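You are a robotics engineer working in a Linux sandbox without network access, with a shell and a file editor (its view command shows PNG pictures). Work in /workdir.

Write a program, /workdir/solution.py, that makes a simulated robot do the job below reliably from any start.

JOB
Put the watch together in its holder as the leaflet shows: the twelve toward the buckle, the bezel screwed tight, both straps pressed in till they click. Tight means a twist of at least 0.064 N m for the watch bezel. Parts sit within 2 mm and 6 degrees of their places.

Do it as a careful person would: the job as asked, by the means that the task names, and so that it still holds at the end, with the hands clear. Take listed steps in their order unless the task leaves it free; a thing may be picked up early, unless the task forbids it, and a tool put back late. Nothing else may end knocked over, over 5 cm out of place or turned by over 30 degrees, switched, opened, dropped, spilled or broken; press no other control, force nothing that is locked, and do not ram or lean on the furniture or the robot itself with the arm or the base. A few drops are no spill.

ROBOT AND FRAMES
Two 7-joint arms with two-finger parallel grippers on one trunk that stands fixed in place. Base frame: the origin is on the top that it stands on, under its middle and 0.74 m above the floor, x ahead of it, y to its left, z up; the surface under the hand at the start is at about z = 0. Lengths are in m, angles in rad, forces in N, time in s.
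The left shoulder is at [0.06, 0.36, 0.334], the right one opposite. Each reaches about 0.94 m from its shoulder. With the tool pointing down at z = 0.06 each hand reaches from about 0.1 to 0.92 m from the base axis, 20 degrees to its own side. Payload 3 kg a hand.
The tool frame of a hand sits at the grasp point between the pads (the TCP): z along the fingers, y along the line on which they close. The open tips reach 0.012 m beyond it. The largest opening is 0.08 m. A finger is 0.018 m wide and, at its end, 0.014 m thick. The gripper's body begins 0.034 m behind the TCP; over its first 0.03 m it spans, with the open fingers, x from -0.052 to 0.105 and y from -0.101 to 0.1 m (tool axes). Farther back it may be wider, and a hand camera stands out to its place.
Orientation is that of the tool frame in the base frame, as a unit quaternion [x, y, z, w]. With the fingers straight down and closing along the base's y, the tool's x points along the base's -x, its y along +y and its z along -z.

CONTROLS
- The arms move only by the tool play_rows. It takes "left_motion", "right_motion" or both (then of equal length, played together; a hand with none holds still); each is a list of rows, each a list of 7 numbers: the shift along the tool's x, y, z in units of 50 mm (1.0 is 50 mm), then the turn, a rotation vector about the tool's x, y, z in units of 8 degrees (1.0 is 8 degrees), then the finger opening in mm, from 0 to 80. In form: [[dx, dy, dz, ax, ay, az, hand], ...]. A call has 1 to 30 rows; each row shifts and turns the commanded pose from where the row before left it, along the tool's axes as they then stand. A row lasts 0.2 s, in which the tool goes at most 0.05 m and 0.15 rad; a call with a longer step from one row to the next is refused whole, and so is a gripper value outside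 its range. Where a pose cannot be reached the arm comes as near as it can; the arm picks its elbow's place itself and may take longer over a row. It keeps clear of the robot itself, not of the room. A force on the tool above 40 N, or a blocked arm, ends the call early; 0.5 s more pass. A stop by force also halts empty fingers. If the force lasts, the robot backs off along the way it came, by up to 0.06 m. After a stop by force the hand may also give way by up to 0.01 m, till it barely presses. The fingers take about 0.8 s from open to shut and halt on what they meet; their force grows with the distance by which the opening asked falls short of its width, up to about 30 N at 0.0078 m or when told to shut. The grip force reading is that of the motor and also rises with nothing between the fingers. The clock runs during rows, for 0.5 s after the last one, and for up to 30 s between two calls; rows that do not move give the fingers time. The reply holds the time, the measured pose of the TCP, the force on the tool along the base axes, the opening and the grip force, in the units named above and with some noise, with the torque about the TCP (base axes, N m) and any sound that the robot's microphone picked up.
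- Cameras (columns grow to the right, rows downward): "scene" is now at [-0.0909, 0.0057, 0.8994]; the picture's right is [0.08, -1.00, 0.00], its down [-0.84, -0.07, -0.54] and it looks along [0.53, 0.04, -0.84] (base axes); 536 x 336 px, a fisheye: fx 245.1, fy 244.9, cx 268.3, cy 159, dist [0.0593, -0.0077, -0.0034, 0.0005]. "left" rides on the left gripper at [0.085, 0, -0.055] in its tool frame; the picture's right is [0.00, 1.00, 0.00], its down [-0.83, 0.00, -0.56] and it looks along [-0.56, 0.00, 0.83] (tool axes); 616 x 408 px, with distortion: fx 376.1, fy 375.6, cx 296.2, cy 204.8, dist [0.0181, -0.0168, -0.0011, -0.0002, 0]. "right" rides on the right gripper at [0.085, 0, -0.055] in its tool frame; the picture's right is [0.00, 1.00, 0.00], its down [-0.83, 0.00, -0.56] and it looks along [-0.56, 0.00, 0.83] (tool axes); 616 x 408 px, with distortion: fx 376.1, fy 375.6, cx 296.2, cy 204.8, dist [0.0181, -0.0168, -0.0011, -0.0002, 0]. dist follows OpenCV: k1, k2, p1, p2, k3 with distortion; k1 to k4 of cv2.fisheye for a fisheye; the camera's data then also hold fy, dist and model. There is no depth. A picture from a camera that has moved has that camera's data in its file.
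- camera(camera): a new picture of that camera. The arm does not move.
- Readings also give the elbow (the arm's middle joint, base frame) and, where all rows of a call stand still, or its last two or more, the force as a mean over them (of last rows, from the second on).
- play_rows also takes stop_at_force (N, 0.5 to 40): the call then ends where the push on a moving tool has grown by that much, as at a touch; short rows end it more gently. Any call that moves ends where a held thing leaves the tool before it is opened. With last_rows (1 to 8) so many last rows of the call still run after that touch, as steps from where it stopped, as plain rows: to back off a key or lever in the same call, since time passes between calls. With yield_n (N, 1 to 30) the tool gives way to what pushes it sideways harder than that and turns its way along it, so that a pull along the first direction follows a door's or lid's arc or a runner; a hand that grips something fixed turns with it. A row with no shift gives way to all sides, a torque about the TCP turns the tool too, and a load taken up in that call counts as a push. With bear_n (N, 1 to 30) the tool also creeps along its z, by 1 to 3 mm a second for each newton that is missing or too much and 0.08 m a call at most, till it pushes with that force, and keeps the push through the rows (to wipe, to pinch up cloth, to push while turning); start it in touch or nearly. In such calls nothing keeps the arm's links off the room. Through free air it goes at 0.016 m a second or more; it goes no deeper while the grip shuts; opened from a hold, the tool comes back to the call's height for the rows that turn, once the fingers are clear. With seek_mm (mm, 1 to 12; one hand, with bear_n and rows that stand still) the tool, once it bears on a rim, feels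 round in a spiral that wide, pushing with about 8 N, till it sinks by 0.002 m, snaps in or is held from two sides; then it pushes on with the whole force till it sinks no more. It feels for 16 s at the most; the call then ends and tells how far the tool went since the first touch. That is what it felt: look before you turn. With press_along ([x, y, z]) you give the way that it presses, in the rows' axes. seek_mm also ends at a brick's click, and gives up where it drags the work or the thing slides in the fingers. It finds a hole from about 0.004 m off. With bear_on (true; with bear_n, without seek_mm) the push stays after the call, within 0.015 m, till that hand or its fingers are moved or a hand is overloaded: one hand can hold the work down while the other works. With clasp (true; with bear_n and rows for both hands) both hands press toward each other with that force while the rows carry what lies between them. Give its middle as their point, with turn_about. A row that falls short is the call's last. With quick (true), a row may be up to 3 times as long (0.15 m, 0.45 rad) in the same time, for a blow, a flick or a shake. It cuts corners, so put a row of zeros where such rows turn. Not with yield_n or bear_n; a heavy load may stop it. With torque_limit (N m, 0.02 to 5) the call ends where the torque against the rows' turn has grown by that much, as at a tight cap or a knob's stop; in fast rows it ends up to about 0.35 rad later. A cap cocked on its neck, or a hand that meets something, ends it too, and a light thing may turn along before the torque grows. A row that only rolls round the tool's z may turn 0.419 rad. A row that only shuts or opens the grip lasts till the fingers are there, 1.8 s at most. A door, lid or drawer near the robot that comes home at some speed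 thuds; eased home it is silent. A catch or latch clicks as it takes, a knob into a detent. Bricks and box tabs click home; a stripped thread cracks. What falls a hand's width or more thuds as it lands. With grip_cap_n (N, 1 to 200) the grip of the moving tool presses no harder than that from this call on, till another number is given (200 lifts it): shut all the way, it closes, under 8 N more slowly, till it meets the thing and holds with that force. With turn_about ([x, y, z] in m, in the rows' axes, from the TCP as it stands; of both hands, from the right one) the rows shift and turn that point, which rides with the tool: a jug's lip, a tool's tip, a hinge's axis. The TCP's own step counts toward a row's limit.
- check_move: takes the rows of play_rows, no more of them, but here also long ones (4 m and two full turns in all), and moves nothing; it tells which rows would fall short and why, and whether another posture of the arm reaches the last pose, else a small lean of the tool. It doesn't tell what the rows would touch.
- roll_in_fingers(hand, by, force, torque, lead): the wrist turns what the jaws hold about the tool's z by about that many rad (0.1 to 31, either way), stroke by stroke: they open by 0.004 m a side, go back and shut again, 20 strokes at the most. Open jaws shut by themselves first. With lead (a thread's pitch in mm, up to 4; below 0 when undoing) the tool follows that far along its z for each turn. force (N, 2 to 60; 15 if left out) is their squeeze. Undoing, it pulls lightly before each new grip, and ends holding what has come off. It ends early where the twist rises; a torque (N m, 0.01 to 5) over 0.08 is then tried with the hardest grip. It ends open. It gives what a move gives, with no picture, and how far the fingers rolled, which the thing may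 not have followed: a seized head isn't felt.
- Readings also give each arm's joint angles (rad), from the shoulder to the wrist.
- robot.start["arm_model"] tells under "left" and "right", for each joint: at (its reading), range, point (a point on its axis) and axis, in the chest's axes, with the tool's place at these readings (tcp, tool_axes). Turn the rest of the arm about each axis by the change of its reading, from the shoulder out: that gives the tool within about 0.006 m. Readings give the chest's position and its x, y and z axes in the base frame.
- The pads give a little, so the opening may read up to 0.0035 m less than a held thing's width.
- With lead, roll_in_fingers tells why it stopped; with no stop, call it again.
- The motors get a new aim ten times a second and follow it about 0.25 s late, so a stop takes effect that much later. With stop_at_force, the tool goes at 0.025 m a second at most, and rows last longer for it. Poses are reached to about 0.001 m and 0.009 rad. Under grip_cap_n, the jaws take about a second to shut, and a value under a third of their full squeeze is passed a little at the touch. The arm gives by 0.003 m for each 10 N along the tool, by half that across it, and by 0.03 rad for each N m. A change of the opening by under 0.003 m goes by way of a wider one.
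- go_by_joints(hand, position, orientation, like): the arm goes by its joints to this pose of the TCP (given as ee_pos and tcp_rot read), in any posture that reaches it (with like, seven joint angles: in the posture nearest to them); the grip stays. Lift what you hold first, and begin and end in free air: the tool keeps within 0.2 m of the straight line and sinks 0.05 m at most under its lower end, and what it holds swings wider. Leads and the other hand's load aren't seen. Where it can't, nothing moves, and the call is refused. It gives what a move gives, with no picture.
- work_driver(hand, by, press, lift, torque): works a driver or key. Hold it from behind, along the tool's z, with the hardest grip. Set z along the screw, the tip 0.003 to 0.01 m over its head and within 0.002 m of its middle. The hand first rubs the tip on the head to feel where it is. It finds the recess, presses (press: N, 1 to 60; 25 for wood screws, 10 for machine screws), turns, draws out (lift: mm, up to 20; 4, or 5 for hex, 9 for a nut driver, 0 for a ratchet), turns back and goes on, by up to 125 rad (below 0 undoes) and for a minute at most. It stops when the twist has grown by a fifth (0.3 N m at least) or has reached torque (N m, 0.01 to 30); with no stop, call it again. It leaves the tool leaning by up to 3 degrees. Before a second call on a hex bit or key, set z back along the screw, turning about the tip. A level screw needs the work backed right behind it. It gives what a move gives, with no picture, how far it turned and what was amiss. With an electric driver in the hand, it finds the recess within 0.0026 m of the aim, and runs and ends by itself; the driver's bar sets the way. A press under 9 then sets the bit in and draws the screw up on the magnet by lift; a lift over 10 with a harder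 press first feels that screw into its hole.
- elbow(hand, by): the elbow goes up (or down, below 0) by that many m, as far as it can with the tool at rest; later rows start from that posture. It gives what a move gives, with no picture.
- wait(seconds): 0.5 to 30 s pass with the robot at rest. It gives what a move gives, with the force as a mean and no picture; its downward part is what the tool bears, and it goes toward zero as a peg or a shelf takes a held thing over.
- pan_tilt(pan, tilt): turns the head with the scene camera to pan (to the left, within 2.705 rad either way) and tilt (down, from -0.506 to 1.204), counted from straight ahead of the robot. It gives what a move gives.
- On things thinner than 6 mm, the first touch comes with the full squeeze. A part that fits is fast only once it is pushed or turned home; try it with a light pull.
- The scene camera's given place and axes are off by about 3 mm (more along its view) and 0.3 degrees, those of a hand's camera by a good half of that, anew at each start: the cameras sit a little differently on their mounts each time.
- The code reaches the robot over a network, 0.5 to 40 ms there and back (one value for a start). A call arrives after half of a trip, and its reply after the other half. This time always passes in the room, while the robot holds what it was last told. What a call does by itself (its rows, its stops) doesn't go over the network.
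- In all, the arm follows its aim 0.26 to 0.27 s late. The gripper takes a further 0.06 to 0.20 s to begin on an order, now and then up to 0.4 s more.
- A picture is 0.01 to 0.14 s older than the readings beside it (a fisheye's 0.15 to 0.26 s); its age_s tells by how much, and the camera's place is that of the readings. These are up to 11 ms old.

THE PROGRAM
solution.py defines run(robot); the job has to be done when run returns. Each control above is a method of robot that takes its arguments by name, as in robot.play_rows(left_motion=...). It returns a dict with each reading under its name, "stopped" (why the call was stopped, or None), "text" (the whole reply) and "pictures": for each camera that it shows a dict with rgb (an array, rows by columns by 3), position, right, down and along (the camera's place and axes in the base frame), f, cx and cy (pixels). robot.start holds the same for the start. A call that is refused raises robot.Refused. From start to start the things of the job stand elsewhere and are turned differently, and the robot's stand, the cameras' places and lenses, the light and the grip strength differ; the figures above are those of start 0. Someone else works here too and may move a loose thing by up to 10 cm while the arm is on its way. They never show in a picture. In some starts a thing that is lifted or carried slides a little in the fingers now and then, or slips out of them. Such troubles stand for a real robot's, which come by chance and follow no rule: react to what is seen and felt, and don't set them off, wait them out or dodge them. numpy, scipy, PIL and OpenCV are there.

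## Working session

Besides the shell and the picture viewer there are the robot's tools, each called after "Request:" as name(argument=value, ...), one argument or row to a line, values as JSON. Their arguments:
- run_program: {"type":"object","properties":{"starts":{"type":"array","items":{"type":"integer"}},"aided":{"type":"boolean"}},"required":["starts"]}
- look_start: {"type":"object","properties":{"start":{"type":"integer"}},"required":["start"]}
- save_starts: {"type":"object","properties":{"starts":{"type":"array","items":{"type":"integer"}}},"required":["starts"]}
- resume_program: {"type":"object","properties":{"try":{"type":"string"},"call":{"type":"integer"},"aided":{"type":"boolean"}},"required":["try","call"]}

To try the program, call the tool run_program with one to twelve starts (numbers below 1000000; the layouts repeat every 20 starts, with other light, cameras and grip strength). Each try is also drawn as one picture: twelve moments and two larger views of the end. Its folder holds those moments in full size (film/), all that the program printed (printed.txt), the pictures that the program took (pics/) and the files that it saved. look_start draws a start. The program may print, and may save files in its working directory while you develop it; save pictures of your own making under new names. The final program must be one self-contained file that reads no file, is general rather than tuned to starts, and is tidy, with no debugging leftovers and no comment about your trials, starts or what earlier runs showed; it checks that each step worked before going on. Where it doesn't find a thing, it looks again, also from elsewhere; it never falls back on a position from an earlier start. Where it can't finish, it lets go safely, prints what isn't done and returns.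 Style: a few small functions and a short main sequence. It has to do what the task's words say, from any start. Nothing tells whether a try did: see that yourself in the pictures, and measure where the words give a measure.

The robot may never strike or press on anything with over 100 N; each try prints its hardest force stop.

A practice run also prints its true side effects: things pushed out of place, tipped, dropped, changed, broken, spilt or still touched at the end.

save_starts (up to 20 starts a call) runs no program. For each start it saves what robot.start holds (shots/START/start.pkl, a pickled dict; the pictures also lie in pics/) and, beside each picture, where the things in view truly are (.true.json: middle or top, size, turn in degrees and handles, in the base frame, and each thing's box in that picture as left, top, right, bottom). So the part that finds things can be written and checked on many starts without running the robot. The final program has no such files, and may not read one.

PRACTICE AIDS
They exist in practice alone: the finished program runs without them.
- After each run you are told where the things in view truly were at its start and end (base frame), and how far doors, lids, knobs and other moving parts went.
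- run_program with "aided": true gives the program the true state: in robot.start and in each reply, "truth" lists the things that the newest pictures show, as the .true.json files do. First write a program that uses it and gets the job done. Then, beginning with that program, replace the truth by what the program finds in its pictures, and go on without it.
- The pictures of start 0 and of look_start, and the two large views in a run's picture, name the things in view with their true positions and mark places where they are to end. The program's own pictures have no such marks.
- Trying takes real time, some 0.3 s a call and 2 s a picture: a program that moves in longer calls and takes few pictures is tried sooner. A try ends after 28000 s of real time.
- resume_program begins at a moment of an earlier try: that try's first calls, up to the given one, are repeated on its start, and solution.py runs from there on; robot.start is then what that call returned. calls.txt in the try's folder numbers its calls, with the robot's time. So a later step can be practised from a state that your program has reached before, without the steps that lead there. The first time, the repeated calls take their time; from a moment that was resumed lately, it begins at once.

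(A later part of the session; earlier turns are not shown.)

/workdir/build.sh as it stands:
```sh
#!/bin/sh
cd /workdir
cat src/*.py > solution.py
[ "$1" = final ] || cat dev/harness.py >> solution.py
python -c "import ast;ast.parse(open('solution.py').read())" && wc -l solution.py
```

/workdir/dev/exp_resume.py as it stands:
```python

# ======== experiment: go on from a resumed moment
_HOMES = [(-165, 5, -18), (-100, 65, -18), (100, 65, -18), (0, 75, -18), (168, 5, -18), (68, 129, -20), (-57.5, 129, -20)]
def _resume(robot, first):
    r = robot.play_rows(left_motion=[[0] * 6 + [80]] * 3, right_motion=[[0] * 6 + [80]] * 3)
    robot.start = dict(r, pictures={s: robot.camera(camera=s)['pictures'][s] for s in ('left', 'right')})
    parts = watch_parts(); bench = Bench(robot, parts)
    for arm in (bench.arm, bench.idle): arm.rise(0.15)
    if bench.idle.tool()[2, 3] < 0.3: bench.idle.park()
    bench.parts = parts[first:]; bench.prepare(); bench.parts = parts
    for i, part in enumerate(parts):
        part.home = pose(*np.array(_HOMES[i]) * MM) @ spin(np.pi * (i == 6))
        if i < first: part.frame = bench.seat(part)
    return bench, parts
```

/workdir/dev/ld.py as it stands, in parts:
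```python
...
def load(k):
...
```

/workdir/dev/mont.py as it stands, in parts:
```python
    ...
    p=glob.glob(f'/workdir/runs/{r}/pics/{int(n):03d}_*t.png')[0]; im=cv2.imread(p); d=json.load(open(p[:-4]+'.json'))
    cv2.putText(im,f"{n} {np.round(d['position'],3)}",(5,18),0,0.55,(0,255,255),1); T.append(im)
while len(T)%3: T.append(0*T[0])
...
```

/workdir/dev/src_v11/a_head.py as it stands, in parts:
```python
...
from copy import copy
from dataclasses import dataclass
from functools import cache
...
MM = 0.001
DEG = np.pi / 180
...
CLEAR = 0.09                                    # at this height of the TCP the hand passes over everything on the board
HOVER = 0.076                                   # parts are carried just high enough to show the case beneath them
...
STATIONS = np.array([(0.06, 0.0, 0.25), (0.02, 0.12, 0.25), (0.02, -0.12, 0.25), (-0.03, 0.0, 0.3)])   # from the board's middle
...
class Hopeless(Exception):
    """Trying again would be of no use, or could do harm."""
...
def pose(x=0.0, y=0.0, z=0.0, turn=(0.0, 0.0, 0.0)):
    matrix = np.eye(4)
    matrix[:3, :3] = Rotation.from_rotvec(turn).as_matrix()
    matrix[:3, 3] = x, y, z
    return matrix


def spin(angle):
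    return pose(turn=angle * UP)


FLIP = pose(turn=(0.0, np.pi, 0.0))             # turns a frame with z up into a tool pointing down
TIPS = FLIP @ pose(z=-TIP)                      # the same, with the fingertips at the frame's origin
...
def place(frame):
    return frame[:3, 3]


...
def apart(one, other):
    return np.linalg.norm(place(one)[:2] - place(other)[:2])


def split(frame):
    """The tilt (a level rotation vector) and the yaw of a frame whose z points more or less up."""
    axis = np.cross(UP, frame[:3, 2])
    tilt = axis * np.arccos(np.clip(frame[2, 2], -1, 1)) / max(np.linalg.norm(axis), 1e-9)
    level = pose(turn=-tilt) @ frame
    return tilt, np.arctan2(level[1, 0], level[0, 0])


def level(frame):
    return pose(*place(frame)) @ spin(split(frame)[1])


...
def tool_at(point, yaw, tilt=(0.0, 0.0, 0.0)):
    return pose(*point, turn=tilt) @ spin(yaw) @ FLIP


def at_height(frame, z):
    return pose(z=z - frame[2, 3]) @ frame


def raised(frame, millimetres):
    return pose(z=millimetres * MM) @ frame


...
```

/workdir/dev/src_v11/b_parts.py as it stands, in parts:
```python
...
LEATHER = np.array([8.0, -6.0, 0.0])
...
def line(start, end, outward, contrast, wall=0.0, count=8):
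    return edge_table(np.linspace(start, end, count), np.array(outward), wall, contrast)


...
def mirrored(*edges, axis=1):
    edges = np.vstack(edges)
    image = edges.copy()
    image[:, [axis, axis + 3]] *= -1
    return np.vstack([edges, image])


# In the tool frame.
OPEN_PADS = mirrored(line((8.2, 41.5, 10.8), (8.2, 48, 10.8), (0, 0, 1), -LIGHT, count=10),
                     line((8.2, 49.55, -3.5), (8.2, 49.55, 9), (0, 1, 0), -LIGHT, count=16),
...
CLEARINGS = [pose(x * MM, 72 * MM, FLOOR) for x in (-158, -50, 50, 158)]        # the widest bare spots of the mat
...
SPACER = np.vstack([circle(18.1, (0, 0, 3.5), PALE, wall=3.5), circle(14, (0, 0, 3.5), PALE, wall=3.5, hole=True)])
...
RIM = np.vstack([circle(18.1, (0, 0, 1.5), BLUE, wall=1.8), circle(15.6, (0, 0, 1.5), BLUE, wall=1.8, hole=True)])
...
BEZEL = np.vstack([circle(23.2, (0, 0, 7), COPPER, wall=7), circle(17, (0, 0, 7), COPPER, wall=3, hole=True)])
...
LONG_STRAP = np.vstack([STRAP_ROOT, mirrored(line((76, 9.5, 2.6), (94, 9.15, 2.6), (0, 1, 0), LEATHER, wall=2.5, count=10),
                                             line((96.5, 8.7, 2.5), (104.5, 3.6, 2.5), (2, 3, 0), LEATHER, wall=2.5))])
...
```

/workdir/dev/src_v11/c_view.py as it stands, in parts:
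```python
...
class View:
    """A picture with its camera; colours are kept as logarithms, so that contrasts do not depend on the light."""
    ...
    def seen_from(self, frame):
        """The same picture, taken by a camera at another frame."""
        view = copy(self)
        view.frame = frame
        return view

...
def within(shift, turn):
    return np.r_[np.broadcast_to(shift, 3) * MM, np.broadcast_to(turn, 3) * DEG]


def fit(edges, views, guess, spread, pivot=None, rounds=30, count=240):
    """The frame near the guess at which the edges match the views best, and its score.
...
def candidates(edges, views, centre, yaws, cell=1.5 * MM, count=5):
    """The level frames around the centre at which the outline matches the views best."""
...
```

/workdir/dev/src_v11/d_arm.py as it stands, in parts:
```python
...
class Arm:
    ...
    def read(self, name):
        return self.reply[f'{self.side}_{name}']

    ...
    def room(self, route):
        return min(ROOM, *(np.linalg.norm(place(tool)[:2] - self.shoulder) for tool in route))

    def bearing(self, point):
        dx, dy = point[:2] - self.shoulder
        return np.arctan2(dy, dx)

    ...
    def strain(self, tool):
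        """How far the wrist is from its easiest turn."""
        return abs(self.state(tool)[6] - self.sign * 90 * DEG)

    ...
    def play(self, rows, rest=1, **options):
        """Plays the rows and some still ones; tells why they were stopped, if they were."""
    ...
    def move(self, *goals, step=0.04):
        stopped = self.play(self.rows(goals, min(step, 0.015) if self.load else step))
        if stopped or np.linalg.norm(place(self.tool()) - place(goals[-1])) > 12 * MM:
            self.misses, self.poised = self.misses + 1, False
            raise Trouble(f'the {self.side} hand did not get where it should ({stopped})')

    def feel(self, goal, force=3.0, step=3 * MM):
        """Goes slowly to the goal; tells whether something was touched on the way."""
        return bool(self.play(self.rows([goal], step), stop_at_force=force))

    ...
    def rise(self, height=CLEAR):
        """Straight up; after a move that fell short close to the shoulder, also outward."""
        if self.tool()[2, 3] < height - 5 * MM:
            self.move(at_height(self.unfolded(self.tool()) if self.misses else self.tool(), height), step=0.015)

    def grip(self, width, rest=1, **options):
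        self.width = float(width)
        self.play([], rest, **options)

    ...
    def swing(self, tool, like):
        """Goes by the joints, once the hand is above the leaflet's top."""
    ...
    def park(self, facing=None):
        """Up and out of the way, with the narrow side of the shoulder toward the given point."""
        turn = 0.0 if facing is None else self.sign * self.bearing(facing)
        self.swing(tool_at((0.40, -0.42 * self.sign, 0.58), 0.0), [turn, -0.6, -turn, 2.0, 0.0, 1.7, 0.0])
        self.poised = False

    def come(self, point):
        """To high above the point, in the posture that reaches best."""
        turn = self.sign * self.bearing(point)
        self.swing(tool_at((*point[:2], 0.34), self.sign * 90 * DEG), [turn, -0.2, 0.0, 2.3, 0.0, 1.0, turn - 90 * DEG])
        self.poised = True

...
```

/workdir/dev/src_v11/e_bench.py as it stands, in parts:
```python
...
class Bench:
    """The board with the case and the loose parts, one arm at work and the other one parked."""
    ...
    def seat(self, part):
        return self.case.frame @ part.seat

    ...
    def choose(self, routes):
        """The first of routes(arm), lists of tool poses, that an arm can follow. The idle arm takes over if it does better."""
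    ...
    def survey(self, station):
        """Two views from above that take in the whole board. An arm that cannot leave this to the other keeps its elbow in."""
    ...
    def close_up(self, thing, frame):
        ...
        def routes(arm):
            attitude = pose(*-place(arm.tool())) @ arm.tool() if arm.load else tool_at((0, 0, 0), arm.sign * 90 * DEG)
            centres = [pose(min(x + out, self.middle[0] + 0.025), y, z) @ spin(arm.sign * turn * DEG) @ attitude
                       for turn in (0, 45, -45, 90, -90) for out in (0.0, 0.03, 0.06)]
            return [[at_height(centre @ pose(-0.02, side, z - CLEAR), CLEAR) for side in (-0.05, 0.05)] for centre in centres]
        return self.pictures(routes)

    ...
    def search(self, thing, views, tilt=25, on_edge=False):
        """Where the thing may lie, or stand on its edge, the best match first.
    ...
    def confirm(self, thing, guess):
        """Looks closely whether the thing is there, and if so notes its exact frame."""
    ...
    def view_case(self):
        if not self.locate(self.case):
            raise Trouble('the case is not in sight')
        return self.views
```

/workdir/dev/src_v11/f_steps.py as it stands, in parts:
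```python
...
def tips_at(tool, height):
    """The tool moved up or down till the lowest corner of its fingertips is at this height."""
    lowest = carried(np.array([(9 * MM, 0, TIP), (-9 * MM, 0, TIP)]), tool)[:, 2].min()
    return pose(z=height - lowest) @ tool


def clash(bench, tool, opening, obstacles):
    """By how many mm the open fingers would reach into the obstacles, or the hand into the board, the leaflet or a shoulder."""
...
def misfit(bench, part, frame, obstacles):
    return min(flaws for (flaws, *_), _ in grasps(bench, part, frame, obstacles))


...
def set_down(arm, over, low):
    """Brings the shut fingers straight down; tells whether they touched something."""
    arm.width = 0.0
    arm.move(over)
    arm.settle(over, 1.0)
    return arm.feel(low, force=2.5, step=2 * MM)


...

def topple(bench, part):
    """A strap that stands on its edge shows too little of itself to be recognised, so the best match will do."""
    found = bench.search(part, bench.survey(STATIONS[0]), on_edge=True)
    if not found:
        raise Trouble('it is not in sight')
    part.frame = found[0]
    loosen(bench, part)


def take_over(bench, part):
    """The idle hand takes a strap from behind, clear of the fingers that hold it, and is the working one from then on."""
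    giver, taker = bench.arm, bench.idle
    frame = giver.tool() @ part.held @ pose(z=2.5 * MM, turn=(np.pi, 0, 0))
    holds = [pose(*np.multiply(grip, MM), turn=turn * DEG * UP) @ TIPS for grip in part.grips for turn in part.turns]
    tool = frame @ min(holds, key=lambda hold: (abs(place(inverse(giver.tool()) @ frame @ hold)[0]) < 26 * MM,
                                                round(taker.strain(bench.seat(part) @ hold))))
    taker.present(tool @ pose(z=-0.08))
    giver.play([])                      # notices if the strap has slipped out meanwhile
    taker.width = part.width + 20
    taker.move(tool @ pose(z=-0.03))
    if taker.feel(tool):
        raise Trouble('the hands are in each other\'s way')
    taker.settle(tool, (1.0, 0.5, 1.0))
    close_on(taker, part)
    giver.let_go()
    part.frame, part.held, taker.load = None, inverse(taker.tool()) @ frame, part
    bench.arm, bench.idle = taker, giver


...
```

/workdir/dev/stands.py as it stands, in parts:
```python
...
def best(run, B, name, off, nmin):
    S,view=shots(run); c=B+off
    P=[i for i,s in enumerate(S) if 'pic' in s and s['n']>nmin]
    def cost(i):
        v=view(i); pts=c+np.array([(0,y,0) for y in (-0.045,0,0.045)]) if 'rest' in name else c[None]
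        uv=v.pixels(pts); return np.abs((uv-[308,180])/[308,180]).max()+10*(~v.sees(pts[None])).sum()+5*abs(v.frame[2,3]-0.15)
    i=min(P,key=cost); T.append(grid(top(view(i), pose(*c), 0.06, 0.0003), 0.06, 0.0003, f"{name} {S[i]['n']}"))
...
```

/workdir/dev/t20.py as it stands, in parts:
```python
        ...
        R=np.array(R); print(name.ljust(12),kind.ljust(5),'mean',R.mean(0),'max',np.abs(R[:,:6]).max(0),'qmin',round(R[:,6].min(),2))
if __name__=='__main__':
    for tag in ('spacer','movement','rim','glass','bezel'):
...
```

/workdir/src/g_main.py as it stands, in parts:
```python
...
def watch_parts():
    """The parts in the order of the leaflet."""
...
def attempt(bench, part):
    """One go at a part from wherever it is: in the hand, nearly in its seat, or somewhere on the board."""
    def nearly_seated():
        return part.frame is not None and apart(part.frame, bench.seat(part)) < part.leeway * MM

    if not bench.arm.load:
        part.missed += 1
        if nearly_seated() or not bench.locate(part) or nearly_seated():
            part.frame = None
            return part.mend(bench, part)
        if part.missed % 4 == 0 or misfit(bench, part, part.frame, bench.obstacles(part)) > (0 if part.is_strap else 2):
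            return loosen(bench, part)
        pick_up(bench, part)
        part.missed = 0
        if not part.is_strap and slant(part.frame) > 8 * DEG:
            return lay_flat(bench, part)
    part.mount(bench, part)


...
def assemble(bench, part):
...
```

View /workdir/pics/m_522.png

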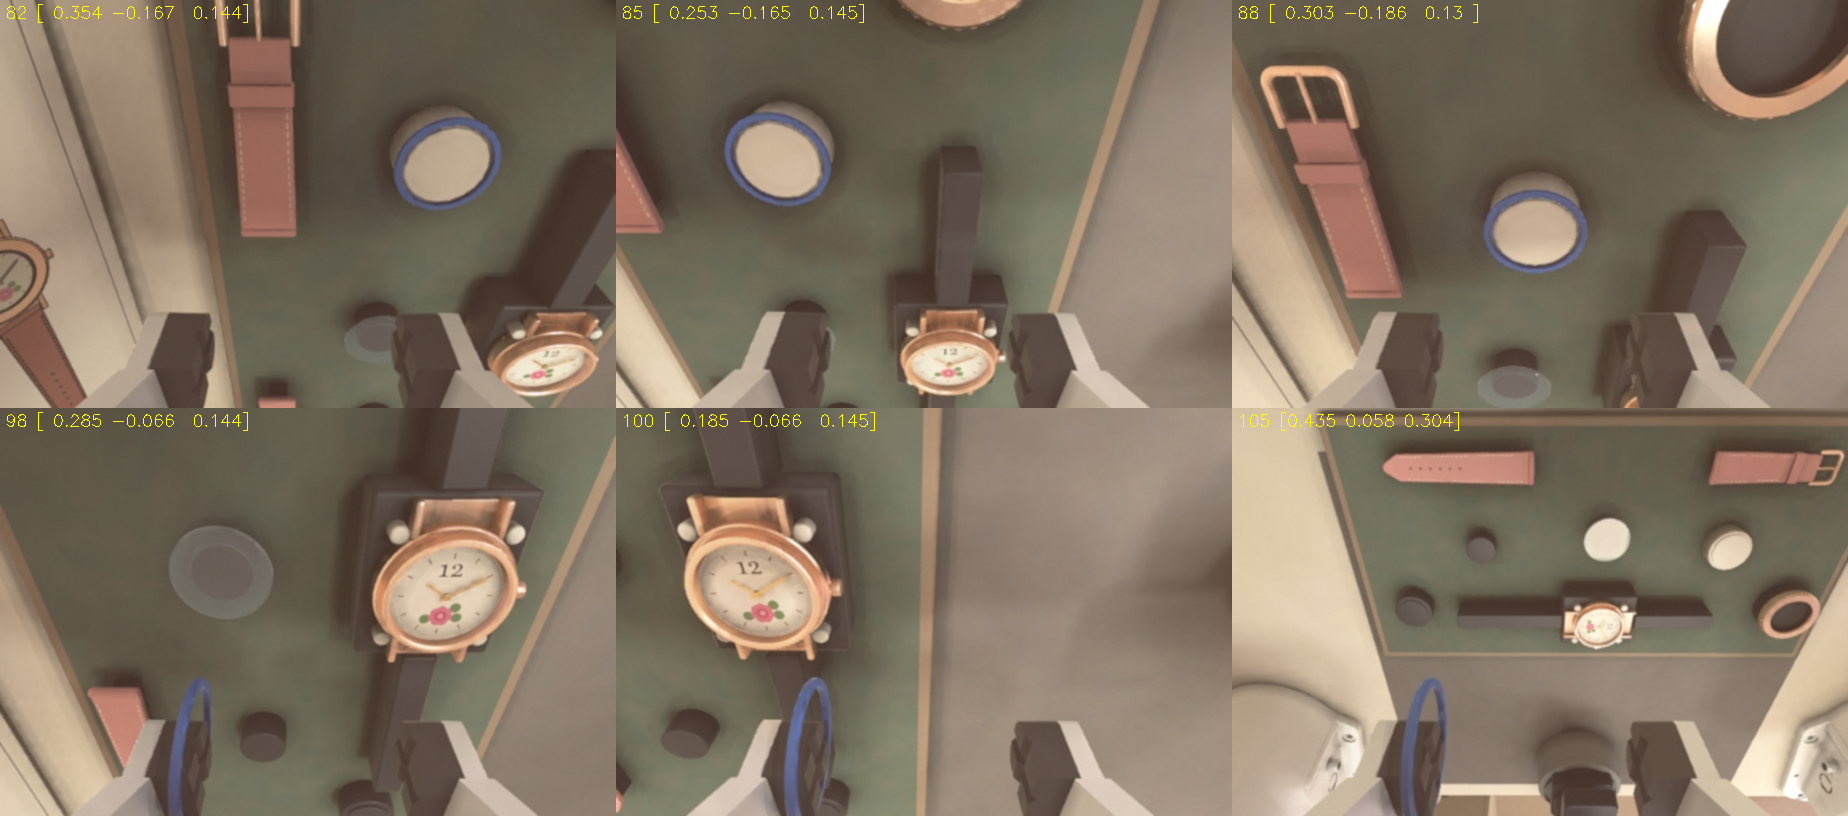

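View /workdir/pics/m_535.png

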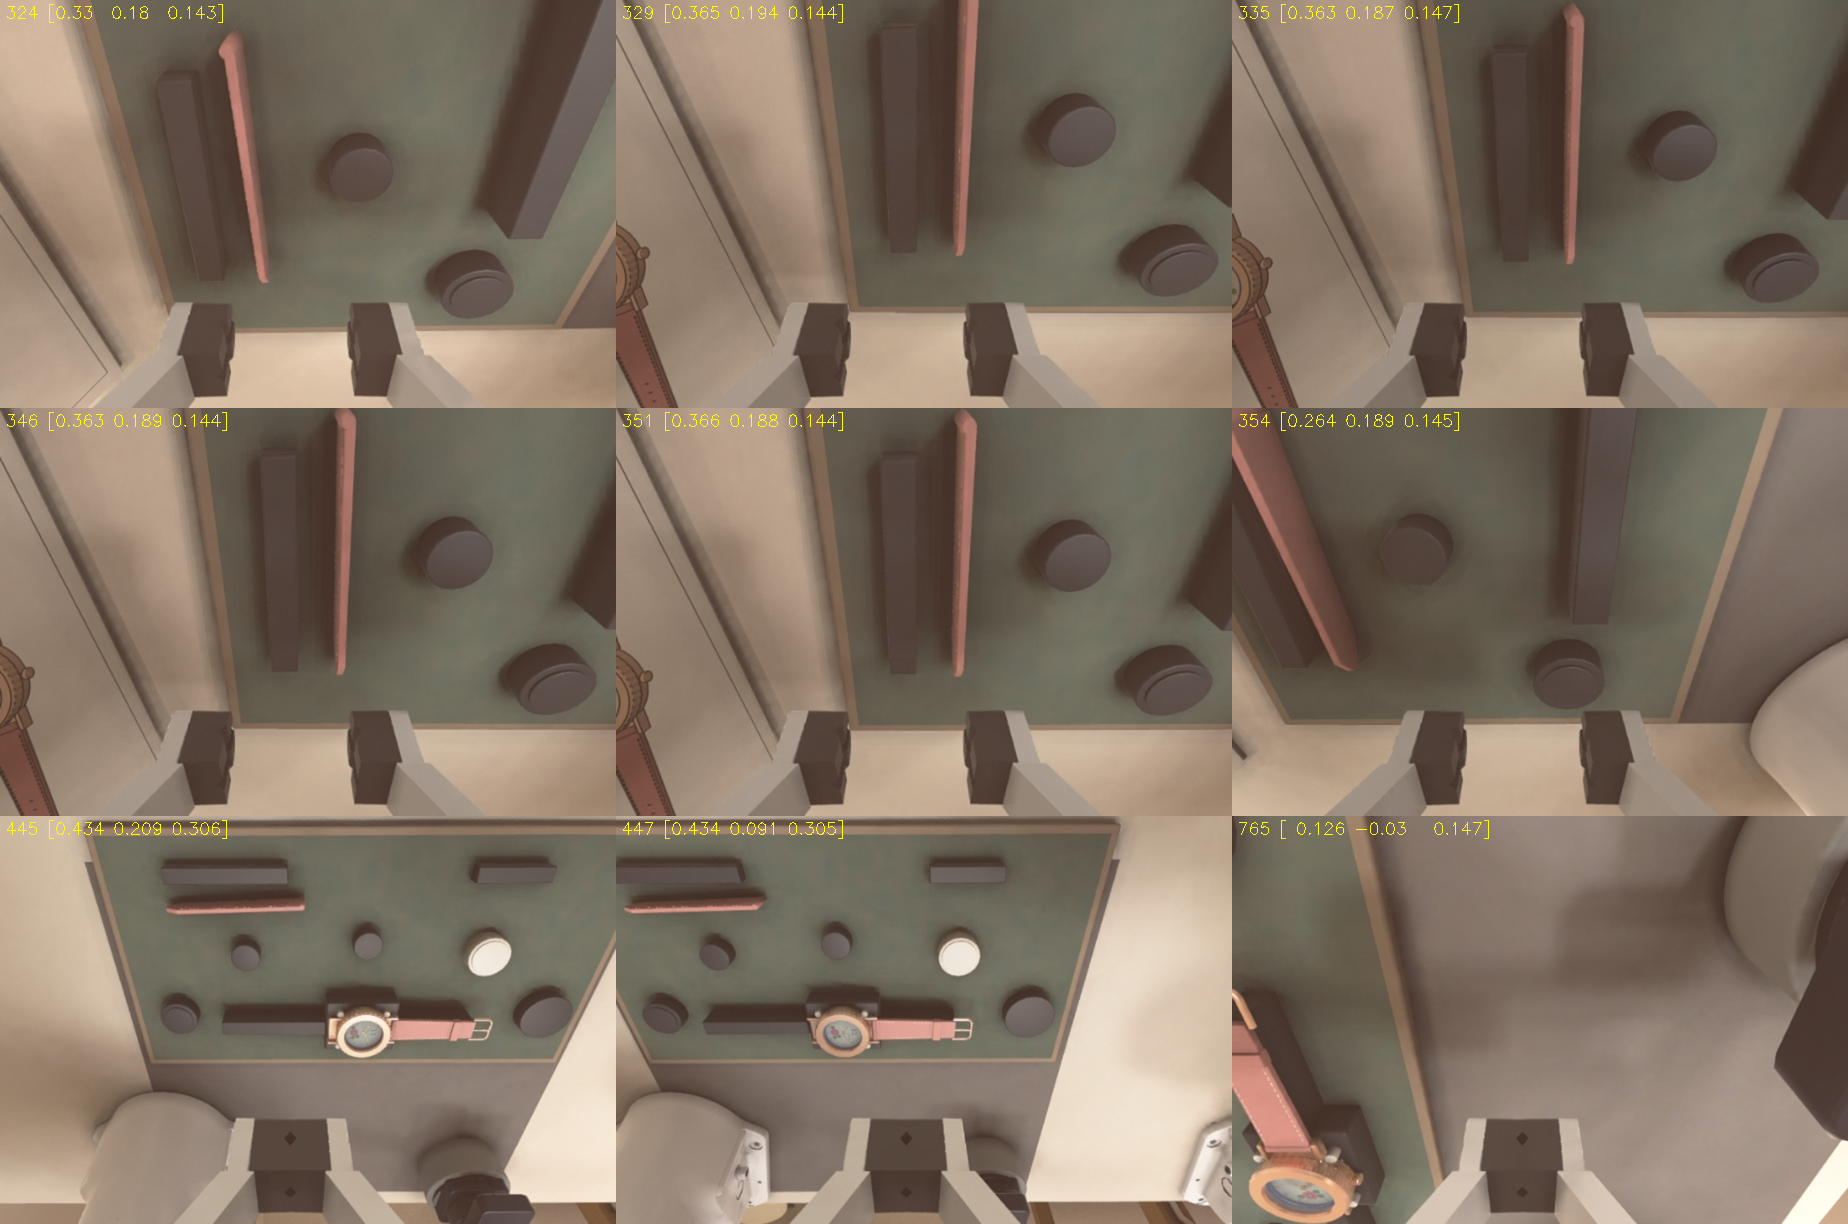

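```bash
cd /workdir; head -90 runs/080_start414/log.txt | cut -c1-360
```

```text
[  0    0s]   fit OPEN_PADS [565.5   4.3 371.   -0.   -0.    0. ] q=0.96 moved [-3.2  0.3 -1.3] [-0. -0.  0.] q0=0.15
[  0    0s]   fit OPEN_PADS [438.2 511.2 346.8   0.   -0.   -0. ] q=0.96 moved [ 1.6  0.9  1.6] [ 0. -0. -0.] q0=0.30
[  4    6s] > come
[  5   10s]     right [ 1.1  0.2 -0.   1.7  0.   1.2 -0.5]
[  5   10s] > survey
[ 10   16s] > search case
[ 10   16s] < search [237.6 200.8  40.3   0.6  -0.6 -90.4] [ 242.2   26.7   34.    11.    -8.  -115. ]
[ 15   22s]   fit CASE [238.1 200.1  41.    0.    0.  -90.1] q=0.94 moved [ 0.5 -0.7  0.7] [ 0.   0.   0.3] q0=0.83
[ 15   22s] > search spacer ring
[ 15   22s] < search [243.1 366.3  22.4   0.2   0.2 -90.1] [302.7 299.7  24.5   3.3   1.3 -90.1]
[ 15   22s] > search movement
[ 15   22s] < search [ 302.9  301.1   22.6    1.3    1.5 -115.5] [242.8 366.9  21.6   0.2   1.4 -62.9]
[ 15   22s] > search dial rim
[ 15   22s] < search [302.7 100.8  22.   -1.1   2.1 -90.1] [310.7 110.5  39.1   3.4  -2.9 -90.1]
[ 15   22s] > search bezel
[ 15   22s] < search [242.6  32.7  21.    0.7   1.  -90.1] [241.3  31.5  19.1   0.    1.5 -90.1]
[ 15   22s] > search buckle strap
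[ 15   22s] < search [366.9 133.2  19.8  -0.6   0.2 -90. ] [365.8 131.5  14.3  -2.5   2.1 -89.7]
[ 15   22s] > search long strap
[ 15   22s] < search [367.1 257.9  20.9   1.7  -0.6  89.5] [367.8 256.9  23.7   2.7  -2.7  89.2]
[ 15   22s] > search glass
[ 15   22s] < search [313.4 200.7  22.3   0.2   1.4 -90.1] [214.9 191.6  -6.3   0.4  -5.8 -90.1]
[ 16   22s]     CHECK ['right_motion'] right hand would fall short: row 1, 2, 3 (row 1: the arm would meet the other arm; short by 0.075 m and 0.0 rad; no clear posture reaches the last pose from here)
[ 18   29s]     CHECK ['right_motion'] right hand would fall short: row 1, 2, 3 (row 1: the arm would meet the other arm; short by 0.081 m and 0.0 rad; no clear posture reaches the last pose from here)
[ 19   29s]     CHECK ['right_motion'] right hand would fall short: row 1, 2, 3 (row 1: the arm would meet the other arm; short by 0.085 m and 0.0 rad; no clear posture reaches the last pose from here)
[ 20   29s]     CHECK ['right_motion'] right hand would fall short: row 3 (row 3: the arm would meet the robot's body; short by 0.01 m and 0.0 rad; no clear posture reaches the last pose from here; it does with the tool turned by [0.192, 0.192, 0.0] rad about the base axes)
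[ 21   29s]     CHECK ['right_motion'] right hand would fall short: row 1, 2, 3 (row 1: the arm would meet the robot's body; short by 0.057 m and 0.227 rad; no clear posture reaches the last pose from here)
[ 22   29s]     CHECK ['right_motion'] right hand would fall short: row 1, 2, 3 (row 1: the arm would meet the robot's body; short by 0.047 m and 0.175 rad; no clear posture reaches the last pose from here; it does with the tool turned by [0.192, -0.192, 0.0] rad about the base axes)
[ 23   29s]     CHECK ['right_motion'] right hand would fall short: row 2 (row 2: the arm is stretched; short by 0.017 m and 0.052 rad; another posture of the arm reaches the last pose)
[ 24   29s]     CHECK ['right_motion'] right hand would fall short: row 1, 2, 3 (row 1: the arm would meet the other arm; short by 0.063 m and 0.297 rad; no clear posture reaches the last pose from here; it does with the tool turned by [0.367, 0.367, 0.0] rad about the base axes)
[ 25   29s]     CHECK ['right_motion'] right hand would fall short: row 1, 2, 3 (row 1: the arm would meet the other arm; short by 0.07 m and 0.297 rad; no clear posture reaches the last pose from here; it does with the tool turned by [0.524, 0.0, 0.0] rad about the base axes)
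[ 26   29s]     CHECK ['right_motion'] right hand would fall short: row 1, 2, 3 (row 1: the arm would meet the other arm; short by 0.068 m and 0.244 rad; another posture of the arm reaches the last pose)
[ 27   29s]     CHECK ['right_motion'] right hand would fall short: row 2, 3, 4 (row 2: the arm would meet the robot's body; short by 0.068 m and 0.541 rad; another posture of the arm reaches the last pose)
[ 28   29s]     CHECK ['right_motion'] right hand would fall short: row 3 (row 3: the arm would meet the other arm; short by 0.009 m and 0.07 rad; another posture of the arm reaches the last pose)
[ 33   36s]   fit SPACER [242.6 365.4  22.4   0.    0.5 -90.1] q=1.00 moved [-0.4 -0.9  0. ] [-0.1  0.3  0. ] q0=0.94
[ 33   36s] > pick_up spacer ring
[ 34   36s]     CHECK ['right_motion'] right hand would fall short: row 2, 3, 4 (row 2: the arm would meet the robot's body; short by 0.005 m and 0.087 rad; another posture of the arm reaches the last pose)
[ 36   37s]     CHECK ['right_motion'] right hand would fall short: row 2, 3, 4 (row 2: the arm would meet the robot's body; short by 0.005 m and 0.087 rad; another posture of the arm reaches the last pose)
[ 37   37s]     CHECK ['right_motion'] right hand would fall short: row 3, 4, 5, 6, 7, 8, 9 (row 3: the arm would meet the robot's body; short by 0.009 m and 0.279 rad; another posture of the arm reaches the last pose)
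[ 40   40s]   fit SPACER [242.6 365.2  22.4   0.    0.5 -90.1] q=1.00 moved [ 0.  -0.2 -0. ] [ 0.  0. -0.] q0=1.00
[ 41   44s]     feel right 1 calls, err [-0.1  0.3  0.7] at [ 242.3  365.3   29.7    0.1    0.1  135.1] 
[ 41   44s]     settle right 0 calls, err [-0.1  0.3  0.7] at [ 242.3  365.3   29.7    0.1    0.1  135.1] 
[ 42   46s]     grip 0 0.0357 11.3 [-0.6, -0.3, -0.6] [-0.01, 0.02, -0.02] right [ 1.   1.1  0.5  1.2 -0.6  1.  -0.8]
[ 43   47s]         truth movement spacer ring [242. 366.  35. -90.   0.]
[ 43   47s]     feel right 1 calls, err [-1.  -0.4 -0.3] at [ 241.9  366.2   39.8    0.1    0.1  135.1] 
[ 43   47s] > drop_in spacer ring
[ 44   48s]         truth movement spacer ring [242. 366.  73. -90.   0.]
[ 45   52s]         truth movement spacer ring [238. 200.  70. -90.   0.]
[ 46   52s]   fit CASE [238.4 199.8  41.    0.    0.  -90.1] q=0.93 moved [ 0.4 -0.3  0. ] [ 0.  0.  0.] q0=0.89
[ 46   52s]   fit SPACER IN HAND q=0.76 moved [-0.3  0.   0.4] [ 0.6 -0.7  0. ] q0=0.75
[ 47   53s]         truth movement spacer ring [238. 199.  60. -90.   1.]
[ 47   53s]     settle right 0 calls, err [ 0.1  0.5 -0.8] at [237.6 199.6  64.3   0.2  -0.4 135.1] 
[ 48   54s]         truth movement spacer ring [239. 199.  53. -90.   1.]
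[ 48   54s]     settle right 0 calls, err [ 0.4 -0.1  0.6] at [238.2 199.9  56.9   0.2  -0.4 135.1] 
[ 49   56s]         truth movement spacer ring [239. 199.  50. -90.   1.]
[ 49   56s]     feel right 1 calls, err [ 0.6 -0.2  0.1] at [238.4 199.8  54.4   0.2  -0.4 135.1] 
[ 49   56s]     settle right 0 calls, err [ 0.6 -0.2  0.1] at [238.4 199.8  54.4   0.2  -0.4 135.1] 
[ 50   56s]         truth movement spacer ring [238. 200.  34. -92.   0.]
[ 50   56s]     grip 48.0 0.0479 0.0 [0.2, 0.0, -0.2] [0.02, -0.03, 0.0] right [ 0.6  0.7  0.6  2.  -0.7  0.6 -0.6]
[ 51   58s] > looks_seated spacer ring
[ 57   62s]   fit CASE [238.1 199.9  41.1   0.    0.  -90. ] q=0.95 moved [ 0.  -0.2  0.1] [ 0.   0.   0.1] q0=0.95
[ 57   62s]   fit SPACER_INSET [237.8 199.8  31.4   0.    0.  -90. ] q=0.92 moved [-0.3 -0.1 -0.8] [ 0.  0.  0.] q0=0.90
[ 57   62s] < looks_seated True
[ 58   62s]     CHECK ['right_motion'] right hand would fall short: row 3 (row 3: the arm would meet the robot's body; short by 0.009 m and 0.0 rad; no clear posture reaches the last pose from here; it does with the tool turned by [0.0, 0.262, 0.0] rad about the base axes)
[ 60   63s]     CHECK ['right_motion'] right hand would fall short: row 3 (row 3: the arm would meet the robot's body; short by 0.009 m and 0.0 rad; no clear posture reaches the last pose from here; it does with the tool turned by [0.0, 0.262, 0.0] rad about the base axes)
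[ 65   68s]   fit DIAL [ 303.1  300.3   22.9    1.1    0.1 -115.1] q=0.96 moved [ 0.2 -0.8  0.3] [-0.3 -1.4  0.3] q0=0.91
[ 65   68s] > pick_up movement
[ 68   69s]   fit DIAL [ 303.   300.3   22.9    1.1    0.1 -115. ] q=0.95 moved [-0.1  0.   0. ] [ 0.  -0.   0.2] q0=0.95
[ 69   72s]     feel right 1 calls, err [ 0.5 -2.1 -1.6] at [ 305.1  299.4   37.4    0.1    0.1   79.9] 
[ 70   73s]     settle right 1 calls, err [ 0.3  0.4 -0.6] at [ 302.7  300.1   36.4    0.1    0.1   79.9] 
[ 71   75s]     grip 0 0.0355 10.1 [-0.2, -0.2, 0.3] [0.01, -0.01, 0.01] right [ 0.9  0.9  0.4  1.5 -0.5  0.8  0.1]
[ 72   77s]         truth watch movement [ 303.  300.   36. -115.    0.]
[ 72   77s]     feel right 1 calls, err [-0.4 -0.7 -0.1] at [ 303.6  300.3   46.4    0.1    0.1   79.9] 
[ 72   77s] > drop_in movement
[ 73   78s]         truth watch movement [ 304.  299.   65. -113.    1.]
[ 74   80s]         truth watch movement [239. 200.  66. -87.   1.]
[ 75   80s]   fit CASE [238.4 199.7  41.1   0.    0.  -90.1] q=0.80 moved [ 0.3 -0.2  0. ] [ 0.   0.  -0.1] q0=0.82
[ 75   80s]   fit DIAL IN HAND q=0.84 moved [-0.4  0.3  0.1] [ 0.9  1.9  0.2] q0=0.82
[ 76   81s]         truth watch movement [238. 200.  54. -87.   1.]
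[ 76   81s]     settle right 0 calls, err [-0.2  0.2 -0.3] at [237.8 199.9  64.1  -0.8  -0.7 106.1] 
[ 77   83s]         truth watch movement [238. 199.  47. -87.   1.]
[ 77   83s]     settle right 0 calls, err [ 0.7  0.6  0.2] at [237.6 198.9  57.6  -0.8  -0.5 106. ] 
[ 78   84s]         truth watch movement [238. 199.  45. -87.   1.]
[ 78   84s]     feel right 1 calls, err [ 0.5  0.6 -0.4] at [237.6 199.1  55.2  -0.8  -0.5 106. ] 
[ 78   84s]     settle right 0 calls, err [ 0.5  0.6 -0.4] at [237.6 199.1  55.2  -0.8  -0.5 106. ] 
[ 79   85s]         truth watch movement [238. 200.  35. -87.   0.]
[ 79   85s]     grip 48.0 0.0485 0.1 [0.0, 0.2, 0.6] [0.01, 0.01, -0.02] right [ 0.7  0.7  0.5  2.  -0.6  0.6 -0.2]
[ 80   86s] > looks_seated movement
[ 86   90s]   fit CASE [238.  200.1  40.8   0.    0.  -90. ] q=0.95 moved [-0.1  0.2 -0.4] [ 0.  0.  0.] q0=0.94
[ 86   90s]   fit DIAL_INSET [237.8 200.4  31.5   0.    0.  -85.1] q=0.90 moved [-0.2  0.3 -0.3] [ 0.   0.  -0.1] q0=0.89
```

```bash
cd /workdir; cat dev/exp_edge.py; python - <<'E'
import glob
def sub(a,b):
    hits=[f for f in glob.glob('src/*.py') if a in open(f).read()]
    assert len(hits)==1 and open(hits[0]).read().count(a)==1,(a,hits)
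    s=open(hits[0]).read(); open(hits[0],'w').write(s.replace(a,b))
sub("from dataclasses import dataclass","from dataclasses import dataclass, replace")
sub("""            centres = [pose(min(x + out, self.middle[0] + 0.025), y, z) @ spin(arm.sign * turn * DEG) @ attitude
                       for turn in (0, 45, -45, 90, -90) for out in (0.0, 0.03, 0.06)]
            return [[at_height(centre @ pose(-0.02, side, z - CLEAR), CLEAR) for side in (-0.05, 0.05)] for centre in centres]
""","""            spans = (0.0, 0.05), (0.03, 0.05), (0.06, 0.03)         # how far out the pair is moved, and half its width
            centres = [(pose(min(x + out, self.middle[0] + 0.025), y, z) @ spin(arm.sign * turn * DEG) @ attitude, half)
                       for turn in (0, 45, -45, 90, -90) for out, half in spans]
            return [[at_height(centre @ pose(-0.02, side, z - CLEAR), CLEAR) for side in (-half, half)] for centre, half in centres]
""")
sub('''        """To high above the point, in the posture that reaches best."""
        turn = self.sign * self.bearing(point)
        self.swing(tool_at((*point[:2], 0.34), self.sign * 90 * DEG), [turn, -0.2, 0.0, 2.3, 0.0, 1.0, turn - 90 * DEG])
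''','''        """To high above the point, in the posture that reaches best; by way of the parking place if there is no other."""
        turn = self.sign * self.bearing(point)
        goal = tool_at((*point[:2], 0.34), self.sign * 90 * DEG), [turn, -0.2, 0.0, 2.3, 0.0, 1.0, turn - 90 * DEG]
        try:
            self.swing(*goal)
        except self.robot.Refused:
            self.park()
            self.swing(*goal)
''')
sub('''# In the tool frame.
''','''def edge_up(strap):
    """The outline of a strap that stands on its edge, around the middle of its foot."""
    end = strap[:, 0].max() / MM / 2
    return mirrored(mirrored(line((2, 1.3, 20.5), (end - 14, 1.3, 20.5), (0, 1, 0), LEATHER, wall=19.5, count=12),
                             line((end - 1, 0.1, 14), (end - 1, 0.3, 14), (1, 0, 0), LEATHER, wall=7, count=2)), axis=0)


# In the tool frame.
''')
E
cat > dev/t90.py <<'E'
import sys,glob,json
exec(''.join(open(f).read() for f in sorted(glob.glob('/workdir/src/*.py'))))
np.set_printoptions(suppress=True, linewidth=200, precision=2)
def desc(f):
    t, y = split(f); return np.r_[place(f)*1000, t[:2]/DEG, y/DEG]
def view(r,n):
    p=glob.glob(f'/workdir/runs/{r}/pics/{n:03d}_*t.png')[0]
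    d=json.load(open(p[:-4]+'.json')); d['rgb']=cv2.imread(p)[:,:,::-1].copy(); d.setdefault('model','x')
    for k in ('right','down','along','position'): d[k]=np.array(d[k])
    d.setdefault('f',d.get('fx')); return View(d)
if __name__=='__main__':
    E=edge_up(LONG_STRAP); r='079_start535'
    V=[view(r,445),view(r,447)]
    out=[]
    for g in candidates(E,V,(0.288,0.15),np.arange(0,360,10)*DEG,count=8):
        f,q=fit(E,V,g,within((3,3,5),(10,6,7)),rounds=17,count=160); print(desc(g),desc(f),round(q,2)); out.append((q,f))
    g=max(out,key=rank)[1]
    V=[view(r,351),view(r,354)]
    for s,t in ((2.5,4),(7,15)):
        f,q=fit(E,V,g,within(s,t)); print('close',desc(f),q)
    M=np.eye(4); M[:3]=np.array([[0,1,0],[-.829,0,-.559],[-.559,0,.829],[.085,0,-.055]]).T
    for r,ns,op in (('079_start522',(98,100,105,107,111,82,85,77,46),50),('079_start535',(57,87,118,241),48)):
        for n in ns:
            v=view(r,n).seen_from(M); row=[]
            for O in (RIM,SPACER,BEZEL):
                for side in (-1,1):
                    f,q=fit(O,[v],pose(0,side*(op/2+3)*MM,8*MM,turn=(side*90*DEG,0,0)),within(2,(8,8,0)),rounds=14); row.append(q)
            print(r,n,np.array(row))
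E
python dev/t90.py
```

```text
# ======== experiment: straps only; the first lay-out of each lands off the side of its bar
_lay_down0, _N, _T0 = lay_down, {}, _time.time()
def lay_down(arm, frame):
    if 'rnd' not in _ST: _ST['rnd'] = np.random.default_rng(int(arm.robot.start['pictures']['scene']['rgb'].sum()))
    name = arm.load.name
    if name not in _N:
        _N[name] = 1
        off = _ST['rnd'].uniform(7.5, 12) * _ST['rnd'].choice([-1, 1])
        frame = frame @ pose(x=8 * MM, y=off * MM, z=4 * MM)
        _log('DROP', name, off); print('DROP', name, off)
    return _lay_down0(arm, frame)
_play = Arm.play
def _play2(self, rows, rest=1, **options):
    if _time.time() - _T0 > 1500: raise Blocked('experiment timed out')
    return _play(self, rows, rest, **options)
Arm.play = _play2
def _run(robot):
    parts = watch_parts(); bench = Bench(robot, parts); bench.prepare()
    try:
        for part in 2 * parts[5:]:
            if not part.done: assemble(bench, part)
    except (Trouble, Blocked, robot.Refused) as e: print('Stopped', e)
    print([(p.name, p.fast, p.done) for p in parts[5:]])
[346.5  255.     6.43   0.     0.    90.  ] [347.16 255.89   8.26   1.58  -3.87  91.27] 0.95
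[342.   270.    -5.57   0.     0.    90.  ] [343.95 262.32  -3.33   3.72  -5.51  90.45] 0.92
[352.5  238.5   24.43   0.     0.    90.  ] [353.62 242.65  28.24  -3.85  -3.72  93.42] 0.89
[342.   285.    -5.57   0.     0.    90.  ] [342.17 273.45  -9.43  -7.63  -7.14  93.85] 0.9
[400.5  193.5   24.43   0.     0.    90.  ] [401.33 191.83  24.2   -1.94  -4.77  90.48] 0.65
[400.5  177.    24.43   0.     0.    90.  ] [401.49 176.24  25.06   0.71  -4.83  89.98] 0.65
[400.5  208.5   24.43   0.     0.    90.  ] [401.96 207.58  29.53  -0.9   -4.57  90.36] 0.65
[400.5  160.5   24.43   0.     0.    90.  ] [401.45 162.3   24.81   0.41  -4.88  90.11] 0.64
close [348.06 254.1    7.4   -1.13  -3.41  92.67] 0.9171543782487065
close [348.02 254.09   7.39  -1.15  -3.27  92.66] 0.9175286231822612
079_start522 98 [0.58 0.08 0.46 0.25 0.27 0.21]
079_start522 100 [0.83 0.09 0.57 0.54 0.43 0.19]
079_start522 105 [0.8  0.08 0.49 0.53 0.47 0.12]
079_start522 107 [0.8  0.08 0.37 0.54 0.45 0.22]
079_start522 111 [0.79 0.09 0.55 0.43 0.46 0.24]
079_start522 82 [0.1  0.11 0.56 0.23 0.35 0.08]
079_start522 85 [0.17 0.12 0.39 0.45 0.06 0.22]
079_start522 77 [0.17 0.09 0.41 0.26 0.06 0.12]
079_start522 46 [0.15 0.09 0.37 0.26 0.13 0.09]
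079_start535 57 [0.13 0.15 0.32 0.29 0.15 0.1 ]
079_start535 87 [0.15 0.13 0.33 0.16 0.05 0.08]
079_start535 118 [0.14 0.12 0.33 0.27 0.05 0.08]
079_start535 241 [0.15 0.15 0.36 0.25 0.05 0.17]
```

```bash
cd /workdir; cat > dev/sub2.py <<'E'
import glob
def sub(a,b):
    hits=[f for f in glob.glob('/workdir/src/*.py') if a in open(f).read()]
    assert len(hits)==1 and open(hits[0]).read().count(a)==1,(a,hits)
    s=open(hits[0]).read(); open(hits[0],'w').write(s.replace(a,b))
E
python - <<'E'
exec(open('dev/sub2.py').read())
sub('''def topple(bench, part):
    """A strap that stands on its edge shows too little of itself to be recognised, so the best match will do."""
    found = bench.search(part, bench.survey(STATIONS[0]), on_edge=True)
    if not found:
''','''def push_over(bench, part, foot):
    """Tips a strap that stands on its edge toward the side with more room."""
    obstacles, ways = bench.obstacles(part), []
    for way in (foot, foot @ spin(np.pi)):
        fallen = way @ pose(-part.outline[:, 0].max() / 2, 13 * MM)
        flaws = misfit(bench, part, fallen, obstacles)
        for x, turn in product((0, 15, -15), (0, 180, 90, 270)):
            sweep = [way @ pose(x * MM, y * MM, 15 * MM) @ spin(turn * DEG) @ TIPS for y in (-22, -10, 2)]
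            ways.append(((flaws + round(max(clash(bench, tool, 0, obstacles) for tool in sweep) / 4), abs(x)), sweep))

    def routes(arm):
        order = sorted(ways, key=lambda way: (*way[0], arm.strain(way[1][0])))
        return [[at_height(sweep[0], HOVER), sweep[0], sweep[-1]] for _, sweep in order]
    over, low, end = bench.choose(routes)
    if set_down(bench.arm, over, low):
        bench.arm.move(raised(bench.arm.tool(), 1.5), step=1 * MM)
    bench.arm.feel(at_height(end, bench.arm.tool()[2, 3]), step=2 * MM)
    bench.arm.rise()
    bench.arm.grip(60)


def topple(bench, part):
    """For a strap that is not seen lying: it may stand on its edge or, with too little of it showing, lean on something."""
    views, standing = bench.survey(STATIONS[0]), replace(part, outline=edge_up(part.outline))
    for guess in bench.search(standing, views, tilt=10)[:2]:
        if bench.confirm(standing, guess) and abs(standing.frame[2, 3] - bench.floor) < 6 * MM:
            return push_over(bench, part, at_height(level(standing.frame), bench.floor))
    found = bench.search(part, views, on_edge=True)
    if not found:
''')
sub('''def take_over(bench, part):''','''def dangles(bench, part):
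    """Whether the latest views show a ring hanging upright on the pad of a finger."""
    views, reach = [view.blind_nowhere().seen_from(bench.arm.mount) for view in bench.views], bench.arm.read('opening') / 2
    guesses = [pose(0, side * (reach + 3 * MM), 8 * MM, turn=(side * 90 * DEG, 0, 0)) for side in (-1, 1)]
    return any(fit(part.outline, views, guess, within(2, (8, 8, 0)), rounds=14)[1] > 0.6 for guess in guesses)


def wipe(bench, part):
    """Strips a ring off a finger by drawing it over a bare spot of the mat."""
    arm, obstacles = bench.arm, bench.obstacles(part)
    tools = [tips_at(tool_at(place(spot), arm.sign * yaw * DEG), bench.floor + 3 * MM)
             for spot in bench.case.frame @ CLEARINGS for yaw in (90, 135, 45)]
    sweeps = [[tool @ pose(y=y * MM) for y in (0, 10, -10)] for tool in tools if arm.room([tool]) > 0.25]
    low, *strokes = min(sweeps, key=lambda sweep: (round(max(clash(bench, tool, 50, obstacles) for tool in sweep) / 4),
                                                   round(apart(sweep[0], arm.tool()), 2)))
    arm.width = 50.0
    arm.move(at_height(low, HOVER))
    arm.feel(low, force=2.5, step=2 * MM)
    for tool in strokes:
        arm.feel(at_height(tool, arm.tool()[2, 3]))
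    arm.rise()
    part.frame = at_height(level(low @ FLIP), bench.floor)


def take_over(bench, part):''')
sub('''    views, reach = [view.blind_nowhere().seen_from(bench.arm.mount) for view in bench.views], bench.arm.read('opening') / 2
''','''    views, reach = [View(view.picture).seen_from(bench.arm.mount) for view in bench.views], bench.arm.read('opening') / 2
''')
sub('''    if not bench.arm.load:
        part.missed += 1
''','''    if not bench.arm.load:
        if part.round and (part.missed or part.held is not None) and dangles(bench, part):
            wipe(bench, part)
        part.missed += 1
''')
E
cat > dev/exp_wipe.py <<'E'

def _run(robot):
    import json
    s0 = _pickle.loads(_S0)
    now = robot.start
    robot.start = s0
    parts = watch_parts(); bench = Bench(robot, parts)
    r = robot.play_rows(right_motion=[[0] * 6 + [50]])
    bench.arm.reply = bench.idle.reply = r; bench.arm.width = 50.0; bench.arm.poised = True
    bench.case.frame = pose(0.238, 0, 0.041) @ spin(-np.pi / 2); bench.middle = np.array([0.288, 0, 0])
    for i, part in enumerate(parts):
        part.home = pose(*np.array(_HOMES[i]) * MM) @ spin(np.pi * (i == 6))
        part.frame = bench.seat(part) if i < 2 else bench.case.frame @ part.home
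    parts[2].frame = None; parts[2].missed = 1
    bench.view_case()
    t0 = _time.time(); play = Arm.play
    def play2(self, *a, **k):
        if _time.time() - t0 > 150: raise Hopeless('timeout')
        return play(self, *a, **k)
    Arm.play = play2
    try: assemble(bench, parts[2])
    except Hopeless as e: print(e)
    print(parts[2].done)
E
ls shots | tr '\n' ' '
```

```text
0 1 10 11 12 13 14 15 16 17 18 19 2 3 4 5 6 7 8 9 
```

Request:
save_starts(
  starts=[522],
)

```text
shots/522: start.pkl, pics/000_scene.true.json, pics/000_right.true.json, pics/000_left.true.json
```

```bash
cd /workdir; ./build.sh; cat dev/exp_resume.py >> solution.py; python - <<'E'
import pickle,base64,zlib
s=pickle.load(open('/workdir/shots/522/start.pkl','rb')); s['pictures'].pop('scene',None)
open('/workdir/solution.py','a').write('import base64,zlib\n_S0=zlib.decompress(base64.b64decode(%r))\n'%base64.b64encode(zlib.compress(pickle.dumps(s))))
E
cat dev/exp_wipe.py >> solution.py; ls -la solution.py
```

```text
1362 solution.py
-rw-r--r-- 1 agent agent 1037910 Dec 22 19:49 solution.py
```

Request:
resume_program(
  try="079_start522",
  call=80,
  aided=true,
)

```text
start 522: the program ran to its end; ended at 144 s after 37 calls; force stops 0; side effects: none; picture: runs/082_start522/film.png
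truly, at the start (base frame, m): watch movement middle [0.303, 0.1, 0.026], turned -115.0 degrees; watch bezel middle [0.243, -0.168, 0.027], turned -90.0 degrees; buckle strap middle [0.367, -0.113, 0.024], turned -90.0 degrees; long watch strap middle [0.367, 0.111, 0.023], turned -90.0 degrees; watch leaflet middle [0.54, 0.043, 0.133], turned -91.0 degrees; watch board middle [0.288, 0.0, 0.018], turned -90.0 degrees; open watch case middle [0.236, 0.0, 0.035], turned -90.0 degrees; cloth basket middle [0.423, -0.5, 0.04], turned -90.0 degrees; pink polishing cloth middle [0.341, -0.484, 0.04]; purple display cloth middle [0.487, -0.548, 0.034]
truly, at the end (base frame, m): watch movement middle [0.238, 0.0, 0.034], turned -89.0 degrees; dial rim middle [0.238, 0.0, 0.038], turned 72.0 degrees; watch glass middle [0.313, 0.0, 0.024], turned -90.0 degrees; long watch strap middle [0.367, 0.111, 0.023], turned -90.0 degrees; open watch case middle [0.236, 0.0, 0.035], turned -90.0 degrees; watch board middle [0.288, 0.0, 0.018], turned -90.0 degrees; watch leaflet middle [0.54, 0.043, 0.133], turned -91.0 degrees
True
calls 37 robot s 144 real s 66
```

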